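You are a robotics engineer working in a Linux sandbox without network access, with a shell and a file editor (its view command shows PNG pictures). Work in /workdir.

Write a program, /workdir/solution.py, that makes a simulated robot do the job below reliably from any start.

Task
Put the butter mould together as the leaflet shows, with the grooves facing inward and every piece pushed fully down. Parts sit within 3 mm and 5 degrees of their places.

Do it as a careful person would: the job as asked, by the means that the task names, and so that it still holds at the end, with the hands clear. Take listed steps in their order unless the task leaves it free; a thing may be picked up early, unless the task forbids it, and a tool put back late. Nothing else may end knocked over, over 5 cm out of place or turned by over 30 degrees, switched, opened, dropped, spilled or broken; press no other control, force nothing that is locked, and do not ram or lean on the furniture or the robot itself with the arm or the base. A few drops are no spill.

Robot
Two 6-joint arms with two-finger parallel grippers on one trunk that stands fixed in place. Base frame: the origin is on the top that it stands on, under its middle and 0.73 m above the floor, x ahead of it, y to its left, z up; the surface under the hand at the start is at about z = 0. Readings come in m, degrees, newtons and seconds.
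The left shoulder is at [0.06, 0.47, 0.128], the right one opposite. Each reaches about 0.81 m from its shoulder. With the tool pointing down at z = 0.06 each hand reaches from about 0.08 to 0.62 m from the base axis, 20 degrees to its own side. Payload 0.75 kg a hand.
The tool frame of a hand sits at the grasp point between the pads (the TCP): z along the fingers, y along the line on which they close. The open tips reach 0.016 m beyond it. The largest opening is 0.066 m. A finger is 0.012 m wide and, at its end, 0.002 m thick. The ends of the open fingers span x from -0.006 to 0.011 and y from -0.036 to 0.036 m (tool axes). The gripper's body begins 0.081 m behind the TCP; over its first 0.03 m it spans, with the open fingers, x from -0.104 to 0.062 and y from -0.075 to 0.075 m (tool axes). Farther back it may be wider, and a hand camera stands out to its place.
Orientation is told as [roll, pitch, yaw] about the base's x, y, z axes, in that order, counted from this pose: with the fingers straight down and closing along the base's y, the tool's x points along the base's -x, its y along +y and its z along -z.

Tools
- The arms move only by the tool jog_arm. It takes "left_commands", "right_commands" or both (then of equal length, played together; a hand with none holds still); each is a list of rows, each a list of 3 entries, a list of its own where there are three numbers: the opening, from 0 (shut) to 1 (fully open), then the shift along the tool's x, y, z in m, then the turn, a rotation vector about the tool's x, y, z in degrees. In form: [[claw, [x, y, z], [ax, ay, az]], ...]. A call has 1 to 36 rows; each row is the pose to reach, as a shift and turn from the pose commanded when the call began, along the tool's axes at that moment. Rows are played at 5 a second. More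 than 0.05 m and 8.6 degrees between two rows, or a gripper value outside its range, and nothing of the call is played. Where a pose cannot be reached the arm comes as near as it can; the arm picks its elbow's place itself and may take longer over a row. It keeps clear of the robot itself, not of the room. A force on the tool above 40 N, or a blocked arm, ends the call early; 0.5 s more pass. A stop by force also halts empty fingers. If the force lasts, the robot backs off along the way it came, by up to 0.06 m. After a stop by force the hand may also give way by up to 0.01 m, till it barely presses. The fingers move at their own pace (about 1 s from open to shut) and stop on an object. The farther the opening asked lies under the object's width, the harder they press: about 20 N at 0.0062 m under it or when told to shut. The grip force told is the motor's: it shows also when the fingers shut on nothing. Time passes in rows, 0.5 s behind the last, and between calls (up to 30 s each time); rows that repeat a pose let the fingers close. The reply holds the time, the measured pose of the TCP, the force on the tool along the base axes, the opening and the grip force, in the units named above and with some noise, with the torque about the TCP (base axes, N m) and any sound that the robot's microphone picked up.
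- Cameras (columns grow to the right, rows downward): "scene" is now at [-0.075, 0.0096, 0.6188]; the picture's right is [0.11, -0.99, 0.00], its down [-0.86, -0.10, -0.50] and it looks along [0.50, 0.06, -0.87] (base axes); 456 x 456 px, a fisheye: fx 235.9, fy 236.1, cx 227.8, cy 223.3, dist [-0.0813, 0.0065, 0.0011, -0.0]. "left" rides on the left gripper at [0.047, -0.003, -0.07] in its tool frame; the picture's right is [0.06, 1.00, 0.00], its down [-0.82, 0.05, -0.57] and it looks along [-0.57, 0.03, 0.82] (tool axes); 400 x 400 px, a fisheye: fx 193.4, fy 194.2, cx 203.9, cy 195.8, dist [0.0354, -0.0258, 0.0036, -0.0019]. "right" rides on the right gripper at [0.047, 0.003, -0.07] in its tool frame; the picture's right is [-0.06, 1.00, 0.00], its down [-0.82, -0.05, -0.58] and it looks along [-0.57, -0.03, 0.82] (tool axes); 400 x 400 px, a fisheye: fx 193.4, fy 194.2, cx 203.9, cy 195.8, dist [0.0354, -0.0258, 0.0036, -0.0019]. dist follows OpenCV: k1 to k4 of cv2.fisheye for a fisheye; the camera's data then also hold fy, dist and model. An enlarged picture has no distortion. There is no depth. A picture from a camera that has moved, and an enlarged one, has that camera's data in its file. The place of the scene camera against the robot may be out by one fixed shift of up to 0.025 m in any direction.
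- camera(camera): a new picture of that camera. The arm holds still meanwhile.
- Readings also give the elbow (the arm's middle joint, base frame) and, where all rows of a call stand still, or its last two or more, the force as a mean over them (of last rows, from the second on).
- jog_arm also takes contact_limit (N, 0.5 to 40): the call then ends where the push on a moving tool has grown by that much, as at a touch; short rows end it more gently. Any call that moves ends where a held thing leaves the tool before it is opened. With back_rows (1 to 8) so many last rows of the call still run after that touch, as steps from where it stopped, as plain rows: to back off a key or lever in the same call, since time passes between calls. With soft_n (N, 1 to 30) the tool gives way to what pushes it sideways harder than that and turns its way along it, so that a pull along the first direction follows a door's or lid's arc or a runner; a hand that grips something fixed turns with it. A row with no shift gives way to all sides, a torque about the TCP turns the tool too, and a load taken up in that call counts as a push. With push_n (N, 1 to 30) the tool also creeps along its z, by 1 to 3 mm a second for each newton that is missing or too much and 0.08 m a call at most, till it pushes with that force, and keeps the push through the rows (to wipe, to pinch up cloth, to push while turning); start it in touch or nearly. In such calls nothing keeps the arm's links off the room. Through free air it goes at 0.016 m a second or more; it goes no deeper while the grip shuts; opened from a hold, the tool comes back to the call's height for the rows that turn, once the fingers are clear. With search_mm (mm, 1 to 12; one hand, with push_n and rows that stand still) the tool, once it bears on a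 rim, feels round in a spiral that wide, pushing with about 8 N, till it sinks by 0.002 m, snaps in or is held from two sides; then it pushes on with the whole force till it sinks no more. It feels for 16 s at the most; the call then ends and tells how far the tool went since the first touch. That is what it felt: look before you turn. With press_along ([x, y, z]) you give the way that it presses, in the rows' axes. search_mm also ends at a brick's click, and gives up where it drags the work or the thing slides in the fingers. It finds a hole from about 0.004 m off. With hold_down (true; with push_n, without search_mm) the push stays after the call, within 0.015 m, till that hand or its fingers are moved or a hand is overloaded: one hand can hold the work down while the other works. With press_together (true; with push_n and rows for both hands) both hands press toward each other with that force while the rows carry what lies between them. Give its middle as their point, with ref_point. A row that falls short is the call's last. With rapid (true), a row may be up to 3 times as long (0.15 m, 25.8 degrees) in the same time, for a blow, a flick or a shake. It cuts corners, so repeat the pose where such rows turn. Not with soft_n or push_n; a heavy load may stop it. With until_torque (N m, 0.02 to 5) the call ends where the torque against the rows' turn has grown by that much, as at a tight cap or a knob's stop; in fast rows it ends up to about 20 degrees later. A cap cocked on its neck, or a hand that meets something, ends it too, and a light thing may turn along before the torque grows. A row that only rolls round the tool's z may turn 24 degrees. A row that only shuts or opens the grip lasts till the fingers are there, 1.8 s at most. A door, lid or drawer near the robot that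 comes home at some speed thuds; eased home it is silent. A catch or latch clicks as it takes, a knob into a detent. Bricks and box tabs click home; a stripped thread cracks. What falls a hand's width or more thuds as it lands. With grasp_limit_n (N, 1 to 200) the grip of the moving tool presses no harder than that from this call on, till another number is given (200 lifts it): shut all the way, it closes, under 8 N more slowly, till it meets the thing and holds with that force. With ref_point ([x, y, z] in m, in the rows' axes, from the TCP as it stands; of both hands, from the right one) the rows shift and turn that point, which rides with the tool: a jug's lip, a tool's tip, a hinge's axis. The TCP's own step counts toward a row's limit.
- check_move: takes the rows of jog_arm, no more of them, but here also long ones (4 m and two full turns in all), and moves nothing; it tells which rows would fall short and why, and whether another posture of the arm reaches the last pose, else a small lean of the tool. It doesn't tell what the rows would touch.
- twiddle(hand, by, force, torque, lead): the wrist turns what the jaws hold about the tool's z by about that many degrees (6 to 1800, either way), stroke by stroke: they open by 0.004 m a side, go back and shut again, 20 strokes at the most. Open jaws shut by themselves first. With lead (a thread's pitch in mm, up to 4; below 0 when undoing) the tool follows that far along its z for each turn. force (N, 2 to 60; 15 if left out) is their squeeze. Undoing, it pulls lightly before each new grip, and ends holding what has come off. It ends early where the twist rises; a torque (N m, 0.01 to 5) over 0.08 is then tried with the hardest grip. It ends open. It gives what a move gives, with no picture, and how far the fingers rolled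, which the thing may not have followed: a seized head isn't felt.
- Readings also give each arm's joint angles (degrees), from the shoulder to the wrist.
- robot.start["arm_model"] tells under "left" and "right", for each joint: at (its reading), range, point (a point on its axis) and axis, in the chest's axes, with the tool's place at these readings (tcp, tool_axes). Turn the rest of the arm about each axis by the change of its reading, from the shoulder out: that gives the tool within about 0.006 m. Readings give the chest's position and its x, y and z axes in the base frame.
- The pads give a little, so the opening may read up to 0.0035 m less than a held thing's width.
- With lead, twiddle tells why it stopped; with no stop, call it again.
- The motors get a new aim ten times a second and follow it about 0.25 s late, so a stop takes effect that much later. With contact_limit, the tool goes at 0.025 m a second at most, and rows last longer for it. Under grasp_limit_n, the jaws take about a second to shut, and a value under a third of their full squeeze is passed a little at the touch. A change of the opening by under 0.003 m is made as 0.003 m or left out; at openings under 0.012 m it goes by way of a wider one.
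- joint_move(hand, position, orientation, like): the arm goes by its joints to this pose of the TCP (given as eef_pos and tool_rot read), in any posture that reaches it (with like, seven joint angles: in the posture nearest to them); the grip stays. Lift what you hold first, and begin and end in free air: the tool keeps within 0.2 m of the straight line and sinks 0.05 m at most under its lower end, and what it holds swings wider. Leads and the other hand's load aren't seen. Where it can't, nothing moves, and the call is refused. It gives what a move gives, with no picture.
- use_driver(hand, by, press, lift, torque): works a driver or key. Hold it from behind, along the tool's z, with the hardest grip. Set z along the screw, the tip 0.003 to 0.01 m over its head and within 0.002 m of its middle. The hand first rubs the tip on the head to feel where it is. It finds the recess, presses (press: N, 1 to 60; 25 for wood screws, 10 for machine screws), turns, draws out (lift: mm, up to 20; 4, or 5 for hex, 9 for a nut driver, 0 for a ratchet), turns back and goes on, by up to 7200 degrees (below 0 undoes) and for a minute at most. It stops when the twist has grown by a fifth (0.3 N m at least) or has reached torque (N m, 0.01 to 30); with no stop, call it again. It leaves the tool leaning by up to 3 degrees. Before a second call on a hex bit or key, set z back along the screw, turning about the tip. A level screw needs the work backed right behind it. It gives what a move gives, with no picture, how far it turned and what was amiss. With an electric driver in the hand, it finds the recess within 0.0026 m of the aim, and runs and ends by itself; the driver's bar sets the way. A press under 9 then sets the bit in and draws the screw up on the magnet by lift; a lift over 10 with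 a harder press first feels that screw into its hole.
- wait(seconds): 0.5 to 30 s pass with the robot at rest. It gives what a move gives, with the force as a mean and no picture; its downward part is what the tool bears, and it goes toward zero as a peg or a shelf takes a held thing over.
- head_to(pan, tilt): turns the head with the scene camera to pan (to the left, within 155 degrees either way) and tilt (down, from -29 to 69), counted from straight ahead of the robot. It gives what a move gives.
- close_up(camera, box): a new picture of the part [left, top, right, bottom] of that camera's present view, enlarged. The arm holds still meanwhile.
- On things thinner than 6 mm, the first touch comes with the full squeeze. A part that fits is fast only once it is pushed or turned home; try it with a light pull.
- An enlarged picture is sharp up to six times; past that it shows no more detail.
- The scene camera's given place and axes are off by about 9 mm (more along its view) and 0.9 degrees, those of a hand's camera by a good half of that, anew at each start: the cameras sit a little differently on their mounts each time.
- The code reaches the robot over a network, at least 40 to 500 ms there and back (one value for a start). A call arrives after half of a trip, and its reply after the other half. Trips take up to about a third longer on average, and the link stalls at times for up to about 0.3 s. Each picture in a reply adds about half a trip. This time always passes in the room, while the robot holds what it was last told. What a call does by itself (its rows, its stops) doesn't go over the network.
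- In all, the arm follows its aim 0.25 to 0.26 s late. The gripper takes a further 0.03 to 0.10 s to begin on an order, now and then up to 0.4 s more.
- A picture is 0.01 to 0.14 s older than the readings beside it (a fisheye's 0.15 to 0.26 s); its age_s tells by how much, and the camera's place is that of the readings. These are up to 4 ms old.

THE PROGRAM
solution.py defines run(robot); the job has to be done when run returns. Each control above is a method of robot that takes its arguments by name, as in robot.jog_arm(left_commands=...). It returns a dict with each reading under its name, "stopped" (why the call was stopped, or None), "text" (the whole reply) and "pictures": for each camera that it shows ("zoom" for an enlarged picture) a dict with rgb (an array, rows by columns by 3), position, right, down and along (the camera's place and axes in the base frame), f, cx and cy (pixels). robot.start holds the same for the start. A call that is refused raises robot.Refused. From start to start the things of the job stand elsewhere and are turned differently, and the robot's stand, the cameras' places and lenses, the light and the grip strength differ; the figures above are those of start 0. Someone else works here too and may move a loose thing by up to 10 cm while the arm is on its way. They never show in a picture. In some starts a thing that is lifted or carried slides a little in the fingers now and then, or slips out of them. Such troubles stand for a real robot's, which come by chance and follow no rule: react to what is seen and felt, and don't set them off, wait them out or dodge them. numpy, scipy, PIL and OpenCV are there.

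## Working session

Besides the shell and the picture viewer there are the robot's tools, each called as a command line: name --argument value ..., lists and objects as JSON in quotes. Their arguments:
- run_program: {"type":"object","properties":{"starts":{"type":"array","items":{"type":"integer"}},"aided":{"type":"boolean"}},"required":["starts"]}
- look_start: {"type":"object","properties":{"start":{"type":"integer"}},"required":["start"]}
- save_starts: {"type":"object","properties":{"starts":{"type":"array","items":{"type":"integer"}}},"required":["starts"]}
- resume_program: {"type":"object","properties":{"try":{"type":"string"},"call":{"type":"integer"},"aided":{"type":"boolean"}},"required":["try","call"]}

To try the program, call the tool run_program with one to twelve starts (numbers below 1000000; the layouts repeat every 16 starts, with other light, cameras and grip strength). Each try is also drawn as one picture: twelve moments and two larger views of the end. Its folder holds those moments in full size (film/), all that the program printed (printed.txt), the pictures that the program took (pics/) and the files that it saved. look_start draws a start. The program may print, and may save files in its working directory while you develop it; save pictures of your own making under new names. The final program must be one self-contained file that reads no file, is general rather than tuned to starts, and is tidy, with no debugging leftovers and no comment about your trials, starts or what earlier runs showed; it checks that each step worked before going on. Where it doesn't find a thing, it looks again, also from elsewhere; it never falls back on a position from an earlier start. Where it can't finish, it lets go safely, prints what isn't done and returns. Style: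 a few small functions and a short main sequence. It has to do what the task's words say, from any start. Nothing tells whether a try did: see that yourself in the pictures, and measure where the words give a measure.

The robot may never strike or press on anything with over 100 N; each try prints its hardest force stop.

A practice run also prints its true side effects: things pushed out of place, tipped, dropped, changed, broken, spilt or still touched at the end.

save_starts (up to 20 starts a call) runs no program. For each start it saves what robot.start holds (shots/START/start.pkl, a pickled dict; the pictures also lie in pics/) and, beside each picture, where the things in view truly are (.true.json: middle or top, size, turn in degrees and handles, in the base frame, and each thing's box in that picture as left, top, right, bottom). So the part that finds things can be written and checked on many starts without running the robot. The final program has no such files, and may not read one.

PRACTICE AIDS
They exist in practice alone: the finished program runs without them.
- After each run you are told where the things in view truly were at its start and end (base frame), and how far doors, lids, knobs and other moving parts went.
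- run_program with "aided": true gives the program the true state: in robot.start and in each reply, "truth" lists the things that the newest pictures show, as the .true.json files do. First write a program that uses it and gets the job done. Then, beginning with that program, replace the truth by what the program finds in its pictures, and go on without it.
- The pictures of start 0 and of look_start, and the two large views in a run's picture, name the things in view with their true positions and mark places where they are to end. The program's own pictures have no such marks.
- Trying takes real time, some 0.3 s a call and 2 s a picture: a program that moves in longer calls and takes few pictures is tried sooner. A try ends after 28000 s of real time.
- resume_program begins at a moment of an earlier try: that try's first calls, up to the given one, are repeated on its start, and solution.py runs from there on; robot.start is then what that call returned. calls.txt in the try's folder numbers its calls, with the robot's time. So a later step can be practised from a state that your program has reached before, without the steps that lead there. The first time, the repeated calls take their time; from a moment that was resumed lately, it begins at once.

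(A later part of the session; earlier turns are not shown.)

```bash
cd /workdir; wc -l src/*; cat src/a_geometry.py src/b_vision.py
```

```text
  172 src/a_geometry.py
  259 src/b_vision.py
  193 src/c_arm.py
  187 src/d_bench.py
  151 src/e_plan.py
  235 src/f_task.py
   92 src/z_debug.py
 1289 total
"""Puts the butter mould together: long boards, end boards, yokes, presser.

Every part is a model of blocks whose edges are fitted to the pictures. One hand
carries a part while the other watches it from the side.
"""
import itertools

import cv2
import numpy as np
from scipy.spatial.transform import Rotation

MM, DEG = 1e-3, np.pi / 180
inv, norm = np.linalg.inv, np.linalg.norm
RANDOM = np.random.default_rng(0)


class Trouble(Exception):
    """A step did not go as planned."""


# ---------------------------------------------------------------- geometry

def shift(x=0.0, y=0.0, z=0.0):
    pose = np.eye(4)
    pose[:3, 3] = x, y, z
    return pose


def turn(axis, angle):
    i, j = {'x': (1, 2), 'y': (2, 0), 'z': (0, 1)}[axis]
    pose = np.eye(4)
    pose[i, i] = pose[j, j] = np.cos(angle)
    pose[j, i], pose[i, j] = np.sin(angle), -np.sin(angle)
    return pose


def apply(pose, points):
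    return points @ pose[:3, :3].T + pose[:3, 3]


def nudged(pose, step):
    """The pose shifted by step[:3] and turned about its own origin by step[3:]."""
    result = shift(*(pose[:3, 3] + step[:3]))
    result[:3, :3] = cv2.Rodrigues(np.array(step[3:], float))[0] @ pose[:3, :3]
    return result


def step_between(a, b):
    return np.r_[b[:3, 3] - a[:3, 3], Rotation.from_matrix(b[:3, :3] @ a[:3, :3].T).as_rotvec()]


def spread(mm, degrees, flat=False):
    """Uncertainty of a pose; a flat one keeps its height and stays level."""
    return np.repeat([mm * MM, degrees * DEG], 3) * ([1, 1, 1e-4, 1e-4, 1e-4, 1] if flat else 1)


def block(x, y, z, x_end=None, y_end=None):
    """Corners of a block from its ranges in mm; it may taper to other ranges at the second z."""
    faces = sorted([(z[0], x, y), (z[1], x_end or x, y_end or y)])
    return MM * np.array([[[(sorted(xs)[i], sorted(ys)[j], h) for h, xs, ys in faces]
                           for j in (0, 1)] for i in (0, 1)])


class Shape:
    """A union of blocks, with points along its edges. Rough blocks only hide and collide."""

    def __init__(self, blocks, rough=(), spacing=3 * MM):
        corners = np.array([*blocks, *rough])
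        faces = np.stack([corners.take(side, axis) for axis in (1, 2, 3) for side in (0, 1)], 1)
        normals = np.cross(faces[:, :, 1, 1] - faces[:, :, 0, 0], faces[:, :, 1, 0] - faces[:, :, 0, 1])
        middles = faces.mean((2, 3))
        outward = np.sign(((middles - middles.mean(1, keepdims=True)) * normals).sum(2, keepdims=True))
        normals *= outward / norm(normals, axis=2, keepdims=True)
        self.normals = normals.transpose(1, 0, 2).reshape(-1, 3)
        self.offsets = (normals * middles).sum(2).T.reshape(-1, 1)
        self.corners = corners.reshape(-1, 8, 3)
        self.low, self.high = corners.min((0, 1, 2, 3)), corners.max((0, 1, 2, 3))
        self.middle, self.radius = (self.low + self.high) / 2, norm(self.high - self.low) / 2
        self.points, self.tangents = self._edges(corners[:len(blocks)], normals, spacing)
        self.outline = self._edges(corners, normals, max(3 * spacing, self.radius / 12))[0]

    def _edges(self, corners, normals, spacing):
        found = [np.empty((0, 6))]
        for b, axis, i, j in itertools.product(range(len(corners)), range(3), (0, 1), (0, 1)):
            start, end = np.moveaxis(corners[b], axis, 0)[:, i, j]
            count = max(2, round(norm(end - start) / spacing))
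            points = start + np.outer((np.arange(count) + 0.5) / count, end - start)
            m, n = (normals[b, 2 * other + side] for other, side in zip(np.delete(range(3), axis), (i, j)))
            filled = sum(self.distance(points + 5e-5 * (s * m + t * n)) < 0 for s in (-1, 1) for t in (-1, 1))
            found.append(np.c_[points, np.tile((end - start) / norm(end - start), (count, 1))][filled % 2 == 1])
        return np.hsplit(np.vstack(found), 2)

    def distance(self, points):
        return (self.normals @ points.T - self.offsets).reshape(6, -1, len(points)).max(0).min(0)

    def hides(self, eye, points, margin):
        """Which points lie behind the shape, grown by the margin, as seen from the eye."""
        rate = self.normals @ (points - eye).T
        reach = (self.offsets + margin - (self.normals @ eye)[:, None]) / (rate + 1e-12)
        enter = np.where(rate + 1e-12 < 0, reach, -9).reshape(6, -1, len(points)).max(0)
        leave = np.where(rate + 1e-12 > 0, reach, 9).reshape(6, -1, len(points)).min(0)
        return ((enter < leave) & (enter > 0) & (enter < 0.998)).any(0)


class Frame:
    """A pose that hangs on a parent frame (None: the robot's base) and may carry a shape."""

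    def __init__(self, name, local=None, parent=None, shape=None, margin=-0.03 * MM):
        self.name, self.parent, self.shape, self.margin = name, parent, shape, margin
        self.local = self.home = np.eye(4) if local is None else local

    @property
    def parent_pose(self):
        return self.parent.pose if self.parent else np.eye(4)

    @property
    def pose(self):
        return self.parent_pose @ self.local

    @property
    def chain(self):
        return [self] + (self.parent.chain if self.parent else [])

    def put(self, pose, parent=None):
        self.parent = parent
        self.local = self.home = inv(self.parent_pose) @ pose


def clearance(movers, obstacles):
    """The least gap between two lists of frames with shapes, up to 5 cm."""
    least = 0.05
    fixed = [(b.shape, inv(b.pose)) for b in obstacles]
    for a in movers:
        pose = a.pose
        for shape, back in fixed:
            relative = back @ pose
            middle = apply(relative, a.shape.middle)
            if norm(middle - middle.clip(shape.low, shape.high)) < a.shape.radius + least:
                least = min(least, shape.distance(apply(relative, a.shape.outline)).min(),
                            a.shape.distance(apply(inv(relative), shape.outline)).min())
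    return least


# ---------------------------------------------------------------- the things, in mm from their feet

SIDES = (-1, 1)
BASE = Shape(
    [block((-130, 130), (-75, 75), (0, 20)), block((-103, 103), (-26.75, 26.75), (20, 28)),
     block((-54, 54), (-26.5, 26.5), (28, 34))]
    + [block((-130, 130), (42.25 * s, 75 * s), (20, 28)) for s in SIDES]
    + [block((103 * s, 130 * s), (-42.25, 42.25), (20, 28)) for s in SIDES])
LONG_BOARD = Shape(
    [block((-54.25, 54.25), (-7, 7), (0, 60))]
    + [block((a * s, b * s), (face, 7), (0, top)) for s in SIDES for a, b, face, top in
       ((54.25, 65.75, -2, 60), (65.75, 71, -7, 60), (71, 91, -7, 52), (91, 102, -7, 60))])
END_BOARD = Shape([block((-31.5, 31.5), (-4.9, 4.9), (0.3, 51.7))], spacing=2 * MM)
YOKE = Shape([block((-42.7, 42.7), (-8.6, 8.6), (26.6, 50.6))]
             + [block((42.7 * s, 54.6 * s), (-8.6, 8.6), (0.3, 50.6)) for s in SIDES], spacing=2 * MM)
PRESSER = Shape(
    [block((-53.5, 53.5), (-26.5, 26.5), (0.5, 12.5)), block((-53.5, 53.5), (-41.5, 41.5), (12.5, 19))],
    rough=[block((-13, 13), (-13, 13), (19, 50))], spacing=2 * MM)
RACK = Shape(
    [block((-115, 115), (-85, 85), (0, 6))]
    + [block((42 * s, 78 * s), y, (6, 16)) for s in SIDES
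       for y in ((-85, -67.5), (-52, -8.5), (8.5, 53.5), (65.5, 85))])
LEAFLET = Shape([block((-210, 210), (-96, -93), (0, 120), y_end=(-27, -24))],
                rough=[block((-210, 210), (-27, -24), (120, 265), y_end=(56.4, 59.4))], spacing=5 * MM)
POLE = Shape([], rough=[block((-50, 50), (-50, 50), (0, 45)), block((-35, 32), (-30, 30), (45, 500), (-140, -80))])
ARM_FOOT = Shape([], rough=[block((-a, a), (-b, b), (0, top)) for a, b, top in (
    (102, 42, 10), (42, 102, 10), (76, 76, 10), (71, 30, 80), (30, 71, 80), (54, 54, 80), (40, 40, 150))]
    + [block((-200, -60), (-55, 55), (0, 70))])
TABLE = Shape([], rough=[block((-100, 800), (-700, 700), (-60, 0))])


# ---------------------------------------------------------------- fitting shapes to pictures

class View:
    """An undistorted picture together with the frame of its camera."""

    def __init__(self, camera, image, focal, centre):
        self.camera, self.focal, self.centre = camera, focal, np.array(centre)
        self.image = cv2.GaussianBlur(np.float32(image), (0, 0), 0.7)
        self.size = np.array(image.shape[1::-1])
        changes = norm(np.diff(self.image[::4], axis=1), axis=2)
        self.grain = np.percentile(changes[changes > 0], 40)
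        self.chamfer = None

    def project(self, points):
        local = apply(inv(self.camera.pose), points)
        depth = np.maximum(local[..., 2], 5 * MM)
        return self.centre + self.focal * local[..., :2] / depth[..., None], depth

    def slopes(self, points):
        """How the pixels of these points move as the points move."""
        pixels, depth = self.project(points)
        axes = self.camera.pose[:3, :3].T
        return (self.focal * axes[:2] - (pixels - self.centre)[:, :, None] * axes[2]) / depth[:, None, None]

    def contrast(self, brightness):
        """The least change per pixel that counts as an edge."""
        return np.maximum(0.025 * (brightness + 40), 2.6 * self.grain)

    def lookup(self, table, pixels, *layer):
        index = np.clip(pixels + 0.5, 0, self.size - 1).astype(int)
        return table[(*layer, index[..., 1], index[..., 0])]

    def edge_distance(self, pixels, directions):
        """Pixels to the nearest edge that runs about the same way."""
        if self.chamfer is None:
            dx, dy = (cv2.Sobel(self.image, -1, *order) / self.contrast(self.image) for order in ((1, 0), (0, 1)))
            edges = cv2.Canny(np.int16(dx * 10), np.int16(dy * 10), 60, 120, L2gradient=True) > 0
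            doubled = np.arctan2(2 * (dx * dy).sum(2), (dx * dx - dy * dy).sum(2))
            self.chamfer = np.array([
                cv2.distanceTransform(np.uint8(~edges | (np.cos(doubled - k * np.pi / 6) < 0.85)), cv2.DIST_L2, 3)
                for k in range(12)])
        layer = np.round(np.arctan2(directions[..., 0], -directions[..., 1]) * 12 / np.pi).astype(int) % 12
        return self.lookup(self.chamfer, pixels, layer)

    def edge_offset(self, pixels, normals, reach):
        """Offset along each normal to the likeliest edge within reach, or NaN."""
        steps = np.arange(-reach - 1, reach + 1.1, 0.5)
        line = pixels[:, None] + normals[:, None] * steps[:, None]
        beside = normals[:, None, ::-1] * [1.5, -1.5]
        profile = sum(cv2.remap(self.image, np.float32(line + k * beside), None, cv2.INTER_CUBIC,
                                borderMode=cv2.BORDER_REPLICATE) for k in (-1, 0, 1)) / 3
        slope = norm(profile[:, 2:] - profile[:, :-2], axis=2) / self.contrast(profile.mean((1, 2)))[:, None]
        before, here, after = slope[:, :-2], slope[:, 1:-1], slope[:, 2:]
        merit = np.minimum(here, 4) * np.exp(-1.4 * (steps[2:-2] / reach) ** 2)
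        merit *= (here > before) & (here >= after) & (here > 1)
        best = np.arange(len(pixels)), merit.argmax(1)
        fine = (before - after)[best] / np.minimum((before - 2 * here + after)[best], -1e-6) / 4
        return np.where(merit[best] > 0, steps[2:-2][best[1]] + fine, np.nan)


def normals_of(directions):
    return directions[:, ::-1] * [1, -1] / norm(directions, axis=1, keepdims=True)


class Sighting:
    """The edge points of one thing that nothing hides in one view."""

    def __init__(self, view, thing, solids):
        self.view, self.thing = view, thing
        self.local, self.tangents = thing.shape.points, thing.shape.tangents
        points, pixels, directions = self.now()
        shown = np.flatnonzero((pixels > 4).all(1) & (pixels < view.size - 5).all(1)
                               & (norm(directions, axis=1) > 0.3 * view.focal / view.project(points)[1]))
        for solid in solids:
            if len(shown):
                back, margin = inv(solid.pose), -0.03 * MM if solid is thing else solid.margin
                eye = apply(back, view.camera.pose[:3, 3])
                shown = shown[~solid.shape.hides(eye, apply(back, points[shown]), margin)]
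        self.local, self.tangents = self.local[shown], self.tangents[shown]

    def now(self):
        """The points in the room, their pixels and their edges' directions in the picture."""
        pose = self.thing.pose
        points = apply(pose, self.local)
        directions = np.einsum('nij,nj->ni', self.view.slopes(points), self.tangents @ pose[:3, :3].T)
        return points, self.view.project(points)[0], directions

    def motion(self, frame, points):
        """How the pixels move as the frame is nudged."""
        sign = (frame in self.thing.chain) - (frame in self.view.camera.chain)
        if not sign:
            return np.zeros((len(points), 2, 6))
        axes = frame.parent_pose[:3, :3]
        slopes = sign * self.view.slopes(points) @ axes
        return np.concatenate([slopes, np.cross(((points - frame.pose[:3, 3]) @ axes)[:, None], slopes)], 2)

    def errors(self, reach):
        """Points, normals, pixel offsets to the picture's edges, and the offsets' expected size."""
        points, pixels, directions = self.now()
        normals = normals_of(directions)
        noise = np.hypot(0.4, 0.2 * MM * self.view.focal / self.view.project(points)[1])
        return points, normals, self.view.edge_offset(pixels, normals, reach), noise


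def sightings(views, things, solids):
    every = (Sighting(view, thing, solids) for view in views for thing in things)
    return [seen for seen in every if len(seen.local) > 3]


def hits(seen):
    """Which of the visible edge points lie on edges in the pictures."""
    return np.concatenate([[]] + [abs(offset) < 2 * noise for _, _, offset, noise in (s.errors(3) for s in seen)])


def support(seen):
    return hits(seen).mean() if seen else 0.0


class Fit:
    """Frames {frame: sigma} that are moved about their present poses till edges match the pictures."""

    def __init__(self, free):
        self.frames, self.sigma = list(free), np.concatenate(list(free.values()))
        self.expected, self.doubt, self.seen = self.poses(), np.eye(len(self.sigma)), []

    def poses(self):
        return [frame.local for frame in self.frames]

    def restore(self, poses):
        for frame, pose in zip(self.frames, poses):
            frame.local = pose

    def moved(self):
        return np.concatenate([step_between(*pair) for pair in zip(self.expected, self.poses())]) / self.sigma

    def move(self, change):
        for frame, step in zip(self.frames, (change * self.sigma).reshape(-1, 6)):
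            frame.local = nudged(frame.local, step)

    def motion(self, seen, points):
        return np.concatenate([seen.motion(frame, points) for frame in self.frames], 2) * self.sigma

    def search(self, seen, width):
        """Tries many poses within the doubt that is left, and takes the one whose edges match best."""
        basis = width * np.linalg.cholesky(self.doubt)
        points, pixels, directions = zip(*(s.now() for s in seen))
        motion = np.concatenate([self.motion(*pair) for pair in zip(seen, points)]) @ basis
        pixels, directions = np.vstack(pixels), np.vstack(directions)
        across = np.einsum('ni,nij->nj', normals_of(directions), motion)
        power, axes = (a[..., :-8:-1] for a in np.linalg.eigh(across.T @ across / len(across)))
        leverage = np.cumsum(((across @ axes) ** 2 / (abs(power) + 0.5)).sum(1) + 1)
        chosen = np.searchsorted(leverage, np.linspace(0, leverage[-1], 250, endpoint=False))
        cuts = np.searchsorted(chosen, np.cumsum([len(p) for p in points])[:-1])
        pixels, directions, motion = pixels[chosen], directions[chosen], np.float32(motion[chosen] @ axes)
        power = ((across[chosen] @ axes) ** 2).mean(0)
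        count = int(np.clip(150 * np.prod(np.sqrt(1 + power / 16)), 300, 6000))
        guesses = np.r_[np.zeros((1, len(power))), RANDOM.normal(size=(count, len(power)))]
        for blur in (8, 5, 3, 2):
            places = np.split(pixels + np.tensordot(np.float32(guesses), motion, (1, 2)), cuts, 1)
            misses = np.hstack([s.view.edge_distance(*pair)
                                for s, *pair in zip(seen, places, np.split(directions, cuts))])
            cost = np.minimum(misses, blur).mean(1) / blur + 0.003 * (guesses ** 2).sum(1)
            best = guesses[np.argsort(cost)[:max(4, count * blur // 800)]]
            scatter = RANDOM.normal(size=(30 * len(best), len(power))) / np.sqrt(3 + power / (0.3 * blur) ** 2)
            guesses = np.r_[best, np.repeat(best, 30, 0) + scatter]
        self.move(basis @ axes @ best[0])

    def refine(self, seen, reaches=(4, 3, 2, 2)):
        """Robust least squares on the offsets to the nearest edges."""
        for reach in reaches:
            rows, wanted = [np.empty((0, len(self.sigma)))], [[]]
            for s in seen:
                points, normals, offset, noise = s.errors(reach)
                good = np.isfinite(offset)
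                rows.append((np.einsum('ni,nij->nj', normals, self.motion(s, points)) / noise[:, None])[good])
                wanted.append((offset / noise)[good])
            rows, wanted, moved = np.vstack(rows), np.concatenate(wanted), self.moved()
            change = np.zeros(len(self.sigma))
            for _ in range(5):
                weighted = rows.T * 0.2 / (1 + ((wanted - rows @ change) / (0.5 * reach)) ** 2)
                self.doubt = inv(weighted @ rows + np.eye(len(self.sigma)))
                change = self.doubt @ (weighted @ wanted - moved)
            self.move(change)

    def solve(self, views, things, solids, widths=(1,)):
        """Takes in more of what is seen, once for each width of search, and keeps the best outcome."""
        start, outcomes = (self.poses(), self.doubt), []
        for width in widths:
            self.restore(start[0])
            self.doubt, shown = start[1], sightings(views, things, solids)
            for scale in (1.3 * width, 0.6):
                if shown:
                    self.search(shown, scale)
                    shown = sightings(views, things, solids)
            seen = self.seen + shown
            self.refine(seen)
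            outcomes.append(((hits(seen) - 0.5).sum() - (self.moved() ** 2).sum() / 2, self.poses(), self.doubt, seen))
        _, poses, self.doubt, self.seen = max(outcomes, key=lambda outcome: outcome[0])
        self.restore(poses)
        return self.seen


# ---------------------------------------------------------------- finding things on the table

def mosaic(camera, pictures, focal=620.0):
    """Joins enlarged pictures of one camera into one view, evening out their exposure."""
    scales = [focal / p['f'] for p in pictures]
    starts = np.array([[-p['cx'] * k, -p['cy'] * k] for p, k in zip(pictures, scales)])
    ends = starts + [[(len(p['rgb']) - 1) * k] for p, k in zip(pictures, scales)]
    origin = starts.min(0)
    size = tuple(int(n) for n in ends.max(0) - origin)
    canvas = np.full((size[1], size[0], 3), np.nan, np.float32)
    for picture, k, start in zip(pictures, scales, starts - origin):
        tile = cv2.warpAffine(np.float32(picture['rgb']), np.c_[k * np.eye(2), start], size,
                              borderValue=[np.nan] * 3)
        gains = (canvas / (tile + 1e-3))[np.isfinite(canvas + tile).all(2)]
        canvas = np.where(np.isnan(canvas), tile * (np.median(gains, 0) if len(gains) else 1), canvas)
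    return View(camera, np.where(np.isnan(canvas), np.nanmedian(canvas, (0, 1)), canvas), focal, -origin)


def colour_masks(view):
    """Where the view shows wood and where paper, judged against the grey of the table."""
    tone = np.log(cv2.GaussianBlur(view.image, (0, 0), 1) + 8)
    tone -= np.median(view.lookup(tone, view.project(table_grid(20 * MM))[0]), 0)
    warmth = tone[..., 0] - tone[..., 2]
    labels = cv2.connectedComponents(cv2.dilate(np.uint8(warmth > 0.2), np.ones((7, 7))))[1]
    on_table = np.bincount(labels.ravel(), silhouette(view, table_grid(20 * MM)).ravel()) / np.bincount(labels.ravel())
    return (warmth > 0.2) & (on_table[labels] > 0.6), (tone[..., 2] > 0.45) & (warmth < 0.3)


def silhouette(view, points, canvas=None):
    canvas = np.zeros(view.size[::-1], np.uint8) if canvas is None else canvas
    return cv2.fillConvexPoly(canvas, cv2.convexHull(np.int32(view.project(points)[0].clip(-9999, 9999))), 1)


def table_grid(step):
    return np.array([(x, y, 0) for x in np.arange(-0.04, 0.7, step) for y in np.arange(-0.56, 0.561, step)])


def candidates(view, points, tangents, mask, spots, count=6):
    """Turns and places of a set of edge points that lie within the mask and on edges, best first."""
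    mask = cv2.dilate(np.uint8(mask), np.ones((7, 7)))
    spots = spots[view.lookup(mask, view.project(spots + points.mean(0) * [0, 0, 1])[0]) > 0]
    few, some = (np.linspace(0, len(points) - 1, n).astype(int) for n in (16, 120))
    found = []
    for yaw in np.arange(0, 360, 5) * DEG:
        turned, along = (apply(turn('z', yaw), a) for a in (points, tangents))
        near = spots[view.lookup(mask, view.project(spots[:, None] + turned[few])[0]).mean(1) > 0.8]
        pixels = view.project(near[:, None] + turned[some])[0]
        directions = view.project(near[:, None] + turned[some] + along[some] * MM)[0] - pixels
        cost = np.minimum(view.edge_distance(pixels, directions), 6).mean(1) - 6 * view.lookup(mask, pixels).mean(1)
        found += [(cost[i], yaw, near[i]) for i in np.argsort(cost)[:count]]
    kept = []
    for _, yaw, spot in sorted(found, key=lambda f: f[0]):
        if len(kept) < count and all(norm(spot - s) > 12 * MM or np.cos(yaw - y) < 0.97 for y, s in kept):
            kept.append((yaw, spot))
    return [shift(*spot) @ turn('z', yaw) for yaw, spot in kept]
```

```bash
cd /workdir; cat src/c_arm.py src/d_bench.py
```

```text
# ---------------------------------------------------------------- the arms

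UPPER_ARM, FOREARM, WRIST, KINK = np.hypot(0.3, 0.06), 0.3, 0.2, np.arctan2(0.06, 0.3)
LIMITS = DEG * np.array([(-165, 165), (-85, 78), (8, 160), (-165, 165), (-100, 121), (-168, 168)])
FINGERS_DOWN = np.diag([-1.0, 1, -1, 1])
FULL_OPENING = 66 * MM
FINGERTIP = np.array([2.8, 0, 16]) * MM
FINGER = Shape([], rough=[block((-2, 8), (0, 2.3), (16, -45), (-25, 30), (5.5, 29)),
                          block((-25, 30), (5.5, 31), (-45, -78))], spacing=1.5 * MM)
PALM = Shape([], rough=[block((-28, 30), (-80, 80), (-78, -104)), block((30, 62), (-18, 18), (-72, -100)),
                        block((-110, -30), (-27, 27), (-92, -150)), block((-32, 32), (-36, 36), (-104, -200))])
LINKS = (Shape([], rough=[block((-60, 35), (-35, 35), (150, 335))]),
         Shape([], rough=[block((-35, 35), (-38, 38), (-30, 335))]))


def finger_marks():
    """The finger with the three edges that outline it for its own hand's camera."""
    shape = Shape([], rough=[block((0, 1), (1, 2), (0, 1))])
    lines = MM * np.array([[(-14.5, 3.5, -20), (-1.65, 0, 16)], [(-1.65, 0, 16), (7.2, 0, 16)],
                           [(8.25, 1.9, 16), (15.4, 17.8, -20)]])
    shape.points = np.vstack([np.linspace(a, b, 30)[1:-1] for a, b in lines])
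    shape.tangents = np.repeat([(b - a) / norm(b - a) for a, b in lines], 28, 0)
    return shape


def link_poses(shoulder, q):
    upper = shift(*shoulder) @ turn('z', q[0]) @ turn('y', q[1])
    fore = upper @ shift(z=UPPER_ARM) @ turn('y', q[2])
    wrist = fore @ shift(z=FOREARM) @ turn('z', q[3]) @ turn('y', q[4]) @ turn('z', q[5])
    return upper, fore, wrist @ shift(z=WRIST)


def joints_for(shoulder, pose):
    """Joint angles for a tool pose; the elbow straightens where the pose is out of reach."""
    x, y, z = pose[:3, 3] - WRIST * pose[:3, 2] - shoulder
    waist = np.arctan2(y, x)
    elbow = np.arccos(np.clip((x * x + y * y + z * z - UPPER_ARM ** 2 - FOREARM ** 2)
                              / (2 * UPPER_ARM * FOREARM), -1, 1))
    lean = (np.arctan2(np.hypot(x, y), z)
            - np.arctan2(FOREARM * np.sin(elbow), UPPER_ARM + FOREARM * np.cos(elbow)))
    rest = (turn('z', waist) @ turn('y', lean + elbow)).T @ pose
    side = 1 if abs(np.arctan2(rest[1, 2], rest[0, 2])) < 120 * DEG else -1
    return np.array([waist, lean, elbow, np.arctan2(side * rest[1, 2], side * rest[0, 2]),
                     side * np.arccos(np.clip(rest[2, 2], -1, 1)), np.arctan2(side * rest[2, 1], -side * rest[2, 0])])


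def within_reach(q):
    return bool(((q > LIMITS[:, 0]) & (q < LIMITS[:, 1])).all())


def listed(values):
    return [float(v) for v in values]


class Arm:
    """One arm. `hand` is where its tool truly is: the readings, corrected by what its camera saw."""

    FRICTION = DEG * np.array([0.25, 0.4, 0.44, 0.11, 0.11, 0.24])
    BIAS_DOUBT = np.r_[DEG * np.array([0.7, 0.5, 0.5, 2.5, 2.5, 2.5]), MM * np.array([13, 13, 4])]
    GAP_DOUBT = spread(2.5, 0.55)

    def __init__(self, robot, name):
        self.robot, self.name = robot, name
        self.shoulder = np.add(robot.start['chest position'], robot.start['arm_model'][name]['point'][1])
        self.hand = Frame(name + ' hand')
        self.grip = Frame(name + ' grip', shift(*FINGERTIP), self.hand)
        self.held, self.claw = None, 1.0
        self.bias, self.bias_doubt = np.zeros(9), np.diag(self.BIAS_DOUBT ** 2)
        self.gap, self.learnt_at = np.zeros(6), np.full(6, np.inf)
        self.droop = DEG * np.array([0, 0.75, 0.55, 0, 0, 0])
        self.read(robot.start)
        self.aim, self.lag = None, np.zeros(6)
        self.camera = Frame(name, inv(self.hand.pose) @ camera_pose(robot.start['pictures'][name]), self.hand)

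    def read(self, reply):
        pose = shift(*reply[self.name + '_eef_pos'])
        pose[:3, :3] = Rotation.from_euler('xyz', reply[self.name + '_tool_rot'], degrees=True).as_matrix()
        self.q = joints_for(self.shoulder, pose @ FINGERS_DOWN)
        self.opening, self.support = reply[self.name + '_opening'], reply[self.name + '_force'][2]
        self.hand.local = self.tool_at(self.q)
        self.reply = reply

    def model(self, q, change=0):
        """The tool's pose by the joints' offsets and the shoulder's shift, as far as they are known."""
        bias = self.bias + change
        return link_poses(self.shoulder + bias[6:], q + bias[:6])[2]

    def tool_at(self, q):
        return nudged(self.model(q), self.gap)

    def joints(self, pose):
        """The joint readings at which the tool truly has this pose."""
        return joints_for(self.shoulder + self.bias[6:], nudged(pose, -self.gap)) - self.bias[:6]

    def hand_doubt(self):
        """How the hand's pose depends on the bias, and the covariance of that pose."""
        slopes = np.array([step_between(self.model(self.q), self.model(self.q, d)) for d in 1e-5 * np.eye(9)]).T / 1e-5
        return slopes, slopes @ self.bias_doubt @ slopes.T + np.diag(self.GAP_DOUBT ** 2)

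    def learn(self):
        """Takes over the hand's seen pose; in a new posture it also improves the bias."""
        if abs(self.q - self.learnt_at).max() > 15 * DEG:
            slopes, doubt = self.hand_doubt()
            surprise = step_between(self.model(self.q), self.hand.pose)
            gain = self.bias_doubt @ slopes.T @ inv(doubt) / max(1, surprise @ inv(doubt) @ surprise / 16)
            self.bias, self.bias_doubt = self.bias + gain @ surprise, self.bias_doubt - gain @ slopes @ self.bias_doubt
            self.learnt_at = self.q
        self.gap = step_between(self.model(self.q), self.hand.pose)

    def fingers(self, hand, opening, shape=FINGER):
        return [Frame('finger', np.diag([1.0, s, 1, 1]) @ shift(y=opening / 2), hand, shape, 1 * MM) for s in SIDES]

    def body(self, q=None, opening=None):
        """Links, palm and fingers, as they are or as they would be at other joint readings."""
        hand = self.hand if q is None else Frame('hand', self.tool_at(q))
        links = link_poses(self.shoulder, (self.q if q is None else q) + self.bias[:6])
        return ([Frame('link', pose, None, shape, 5 * MM) for pose, shape in zip(links, LINKS)]
                + [Frame('palm', None, hand, PALM, 2 * MM)]
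                + self.fingers(hand, self.opening if opening is None else opening))

    def load(self, q):
        """The held part as it would be at these joint readings."""
        if not self.held:
            return []
        return [Frame('load', self.tool_at(q) @ inv(self.hand.pose) @ self.held.pose, shape=self.held.shape)]

    def finish(self, reply):
        self.read(reply)
        if reply['stopped']:
            self.aim = None
            raise Trouble(f'{self.name} arm stopped: {reply["stopped"]}')

    def command(self, aim):
        """Sends the motors to an aim, by the joints."""
        pose = link_poses(self.shoulder, aim)[2]
        mirror = -1 if self.name == 'left' else 1
        like = np.array([mirror * aim[0], aim[1] - KINK, 0, aim[2] + KINK, mirror * aim[3], aim[4], mirror * aim[5]])
        angles = Rotation.from_matrix((pose @ FINGERS_DOWN)[:3, :3]).as_euler('xyz', degrees=True)
        try:
            reply = self.robot.joint_move(hand=self.name, position=listed(pose[:3, 3]),
                                          orientation=listed(angles), like=listed(like / DEG))
        except self.robot.Refused as refusal:
            raise Trouble(f'{self.name} arm refused to move: {refusal}') from refusal
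        self.aim = aim
        self.finish(reply)

    def swing(self, q):
        """Goes by the joints to these readings, allowing for droop and friction."""
        travel = q - self.q
        self.lag = self.FRICTION * np.clip(travel / DEG, -1, 1)
        self.command(q - self.droop + self.lag)
        self.droop = np.where(abs(travel) > 1.5 * DEG, self.q - self.aim + self.lag, self.droop)

    def relax(self):
        """Stops pressing on anything."""
        self.swing(self.q)

    def glide(self, step, speed=0.05):
        """Moves the tool straight by a shift and turn along the base's axes, taking up the joints' play first."""
        if self.aim is None:
            self.relax()
        start, here = (link_poses(self.shoulder, q)[2] for q in (self.aim, self.aim - self.lag))
        count = int(np.clip(np.ceil(max(norm(step[:3]) * 5 / speed, norm(step[3:]) / (4 * DEG))), 1, 30))
        path = np.array([joints_for(self.shoulder, nudged(here, share * step))
                         for share in np.linspace(0, 1, count + 1)])
        self.lag = np.where(abs(path[-1] - path[0]) > 0.1 * DEG, self.FRICTION * np.sign(path[-1] - path[0]), self.lag)
        self.aim = path[-1] + self.lag
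        steps = [step_between(np.eye(4), inv(start) @ link_poses(self.shoulder, q + self.lag)[2]) for q in path]
        rows = [[float(self.claw), listed(s[:3]), listed(s[3:] / DEG)] for s in steps]
        self.finish(self.robot.jog_arm(**{self.name + '_commands': rows}))

    def open_to(self, width):
        self.claw = min(1, width / FULL_OPENING)
        self.glide(np.zeros(6))

    def arrive(self, pose, badness):
        """Comes down to a pose, again and again till the joints stop close enough to it."""
        q = self.joints(pose)
        away = self.joints(shift(z=12 * MM) @ pose) - q
        away = np.where(away < -0.02 * DEG, -1, 1) * np.maximum(abs(away), 2 * self.FRICTION + 0.5 * DEG)
        for attempt in range(7):
            self.lag = -self.FRICTION * np.sign(away)
            aim = q - self.droop + self.lag
            self.command(aim + away)
            self.command(aim)
            print('   arrive', attempt, (step_between(pose, self.hand.pose) / spread(1, 1)).round(2), round(badness(), 2))
            if (self.hand.pose - pose)[2, 3] > 8 * MM:
                raise Trouble(f'something is in the way of the {self.name} hand')
            self.droop = self.droop + (self.q - q) / (1.4 + 0.5 * attempt)
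            if badness() < 1 + 0.15 * attempt:
                return


# ---------------------------------------------------------------- the bench and what is seen of it

def camera_pose(picture):
    pose = shift(*picture['position'])
    pose[:3, :3] = Rotation.from_matrix(np.c_[picture['right'], picture['down'], picture['along']]).as_matrix()
    return pose


class Bench:
    """The robot, the things on the table, and the looks that keep their poses up to date."""

    def __init__(self, robot):
        self.robot = robot
        self.arms = [Arm(robot, 'left'), Arm(robot, 'right')]
        self.scene, self.levelled = Frame('scene'), False
        self.leaflet, self.base = Frame('leaflet', shape=LEAFLET), Frame('base', shape=BASE)
        self.rack, self.presser = Frame('rack', shape=RACK), Frame('presser', shape=PRESSER)
        self.long_boards = [Frame('long board', shift(0, y, 0.006), self.rack, LONG_BOARD) for y in (-0.06, 0)]
        self.end_boards = [Frame('end board', shift(x, 0.06, 0.006), self.rack, END_BOARD) for x in (-0.06, 0.06)]
        self.yokes = [Frame('yoke', shape=YOKE) for _ in SIDES]
        self.everything = [self.leaflet, self.base, self.rack, *self.long_boards, self.presser, *self.yokes,
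                           *self.end_boards]
        self.lost = set(self.everything)
        self.fixtures = [Frame('pole', shape=POLE)] + [
            Frame('foot', shift(*arm.shoulder[:2]), shape=ARM_FOOT) for arm in self.arms]

    def other(self, arm):
        return self.arms[arm is self.arms[0]]

    def group(self, thing):
        """The thing and what stands on it."""
        return [t for t in self.everything if thing in t.chain]

    @property
    def things(self):
        """What is known to stand on the table, or on something there."""
        held = [arm.held for arm in self.arms]
        return [t for t in self.everything if t not in self.lost and t not in held]

    def solids(self):
        known = [t for t in self.everything if t not in self.lost]
        return known + self.fixtures[:1] + [piece for arm in self.arms for piece in arm.body()]

    def read(self, reply):
        for arm in self.arms:
            arm.read(reply)

    def enlarge(self, camera, points, margin=12):
        """An enlarged picture of the part of a camera's view that holds these points."""
        lens = self.robot.start['pictures'][camera.name]
        local = apply(inv(camera.pose), points)
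        radial = norm(local[:, :2], axis=1) + 1e-9
        angle = np.minimum(np.arctan2(radial, local[:, 2]), 0.95)
        offsets = local[:, :2] * (lens['f'] * (angle + lens['dist'][0] * angle ** 3) / radial)[:, None]
        limit = (0.85 if camera is self.scene else 0.72) * lens['f']
        box = np.clip([offsets.min(0) - margin, offsets.max(0) + margin],
                      [[-limit], [30 - limit]], [[limit - 30], [limit]])
        box = np.clip(box + [lens['cx'], lens['cy']], 0, len(lens['rgb']) - 1)
        return self.robot.close_up(camera=camera.name, box=[int(v) for v in box.ravel()])['pictures']['zoom']

    def view(self, camera, things):
        points = np.vstack([apply(t.pose, t.shape.points) for t in things])
        picture = self.enlarge(camera, points, 10 if camera is self.scene else 25)
        return View(camera, picture['rgb'], picture['f'], (picture['cx'], picture['cy']))

    def overview(self):
        tiles = [np.array([(x, y, 0) for x in xs for y in np.linspace(middle - 0.19, middle + 0.19, 3)])
                 for middle in (0, -0.38, 0.38) for xs in ((0.31, 0.7), (-0.04, 0.29))]
        return mosaic(self.scene, [self.enlarge(self.scene, points) for points in tiles])

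    def fit(self, thing, sigma, view, widths=(1,)):
        """Moves a thing, with what stands on it, to match a view. Returns its support."""
        group = [t for t in self.group(thing) if t not in self.lost]
        return support(Fit({thing: sigma}).solve([view], group, self.solids(), widths))

    def unexplained(self, view, mask):
        covered = np.zeros(mask.shape, np.uint8)
        for solid in self.solids() + self.fixtures[1:]:
            for corners in solid.shape.corners:
                silhouette(view, apply(solid.pose, corners), covered)
        return cv2.morphologyEx(np.uint8(mask & (covered == 0)), cv2.MORPH_OPEN, np.ones((3, 3)))

    def find(self, thing, view, mask):
        """Searches the whole table for a lost thing, together with what stands on it."""
        group = self.group(thing)
        sigma = spread(4, 2.5, flat=True) + [0, 0, 0 if self.levelled else 12 * MM, 0, 0, 0]
        best, best_pose = 0.45, None
        for rest in rests(thing.shape):
            thing.put(rest)
            points = np.vstack([apply(t.pose, t.shape.points) for t in group])
            tangents = np.vstack([t.shape.tangents @ t.pose[:3, :3].T for t in group])
            on_top = ~np.any([t.shape.hides(apply(inv(t.pose), np.array([0, 0, 1.0])),
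                                            apply(inv(t.pose), points), t.margin) for t in group], 0)
            for place in candidates(view, points[on_top], tangents[on_top], mask, table_grid(6 * MM)):
                thing.put(place @ rest)
                self.lost -= set(group)
                quality = self.fit(thing, sigma, view)
                self.lost |= set(group)
                if quality > best and clearance([thing], self.things + self.fixtures) > -12 * MM:
                    best, best_pose = quality, thing.pose
            if best > 0.65:
                break
        if best_pose is not None:
            thing.put(best_pose)
            self.lost -= set(group)

    def level(self, view):
        """Corrects the scene camera so that the things found stand on the table."""
        standing = [t for t in self.things if not t.parent]
        for thing in standing:
            ray = thing.pose[:3, 3] - self.scene.pose[:3, 3]
            thing.local = shift(*(-ray * thing.pose[2, 3] / ray[2])) @ thing.local
        for _ in range(2):
            seen = sightings([view], [t for t in self.things if t is not self.leaflet], self.solids())
            free = {self.scene: spread(12, 0.8), **{t: spread(20, 3, flat=True) for t in standing}}
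            Fit(free).refine(seen, (6, 5, 4, 3, 2))
            for thing in standing:
                self.fit(thing, spread(4, 1.5, flat=True), view)
        self.levelled = True

    def survey(self):
        """Checks every thing in the scene camera and searches for those that are not in their places."""
        view = self.overview()
        for thing in self.things:
            thing.local = before = thing.home if thing.parent else thing.local
            sigma = spread(0.5, 0.4, flat=True) if thing.parent else spread(4, 2, flat=True)
            if thing not in self.lost and self.fit(thing, sigma, view, (1, 3)) < 0.45:
                self.lost |= set(self.group(thing))
            if thing in self.lost or thing.parent:
                thing.local = before
        wood, paper = colour_masks(view)
        for thing in self.everything:
            if thing in self.lost:
                self.find(thing, view, paper if thing is self.leaflet else self.unexplained(view, wood))
        if not self.levelled:
            self.level(view)

    def calibrate(self, arm):
        """Finds how a hand's camera sits on its mount, from the outlines of the half-open fingers."""
        fingers = arm.fingers(arm.hand, arm.opening, finger_marks())
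        view = self.view(arm.camera, fingers)
        sigma = np.r_[MM * np.array([3.5, 3.5, 6]), [0.4 * DEG] * 3]
        seen = Fit({arm.camera: sigma}).solve([view], fingers, [], (1, 1, 1.5, 1.5, 2, 2))
        return len(seen) == 2 and min(support([s]) for s in seen) > 0.75

    def look(self, arms, target, loose=None):
        """Fits the hands, and what they hold, to the target and what stands together with it."""
        self.read(self.robot.wait(seconds=1))
        root, scene = target.chain[-1], self.scene.local
        standing = [t for t in self.group(root) if t not in self.lost]
        loads = [arm.held for arm in arms if arm.held]
        views = [self.view(camera, standing + loads) for camera in [self.scene] + [arm.camera for arm in arms]]
        for thing in standing:
            thing.local = thing.home if thing.parent else thing.local
        free = {t: spread(0.6, 0.4, flat=True) for t in standing}
        free.update({root: spread(2.5, 1.5, flat=True), self.scene: spread(1.2, 0.12)})
        free.update({arm.hand: np.sqrt(np.diag(arm.hand_doubt()[1])) for arm in arms})
        free.update({arm.grip: GRIP_DOUBT for arm in arms if arm.held})
        if loose:
            free[loose] = spread(2, 2)
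        fit = Fit(free)
        for view in views:
            seen = fit.solve([view], standing, self.solids(), WIDTHS)
        if loads:
            seen = fit.solve(views, loads, self.solids(), WIDTHS)
        self.scene.local = scene
        return self.accept(fit, seen, arms, loads or [target])

    def accept(self, fit, seen, arms, wanted):
        by_hands = [s for s in seen if s.view.camera is not self.scene]
        if min(support(by_hands), support([s for s in by_hands if s.thing in wanted])) < 0.55:
            fit.restore(fit.expected)
            raise Trouble(f'the {wanted[0].name} is not where it was expected')
        for arm in arms:
            if support([s for s in seen if s.view.camera is arm.camera]) > 0.55:
                arm.learn()
        return seen


WIDTHS = (0.5, 1, 1, 1.5, 1.5, 2.5)
GRIP_DOUBT = np.array([3 * MM, 0.6 * MM, 4 * MM, 2 * DEG, 4 * DEG, 1 * DEG])


def rests(shape):
    return [np.eye(4)]
```

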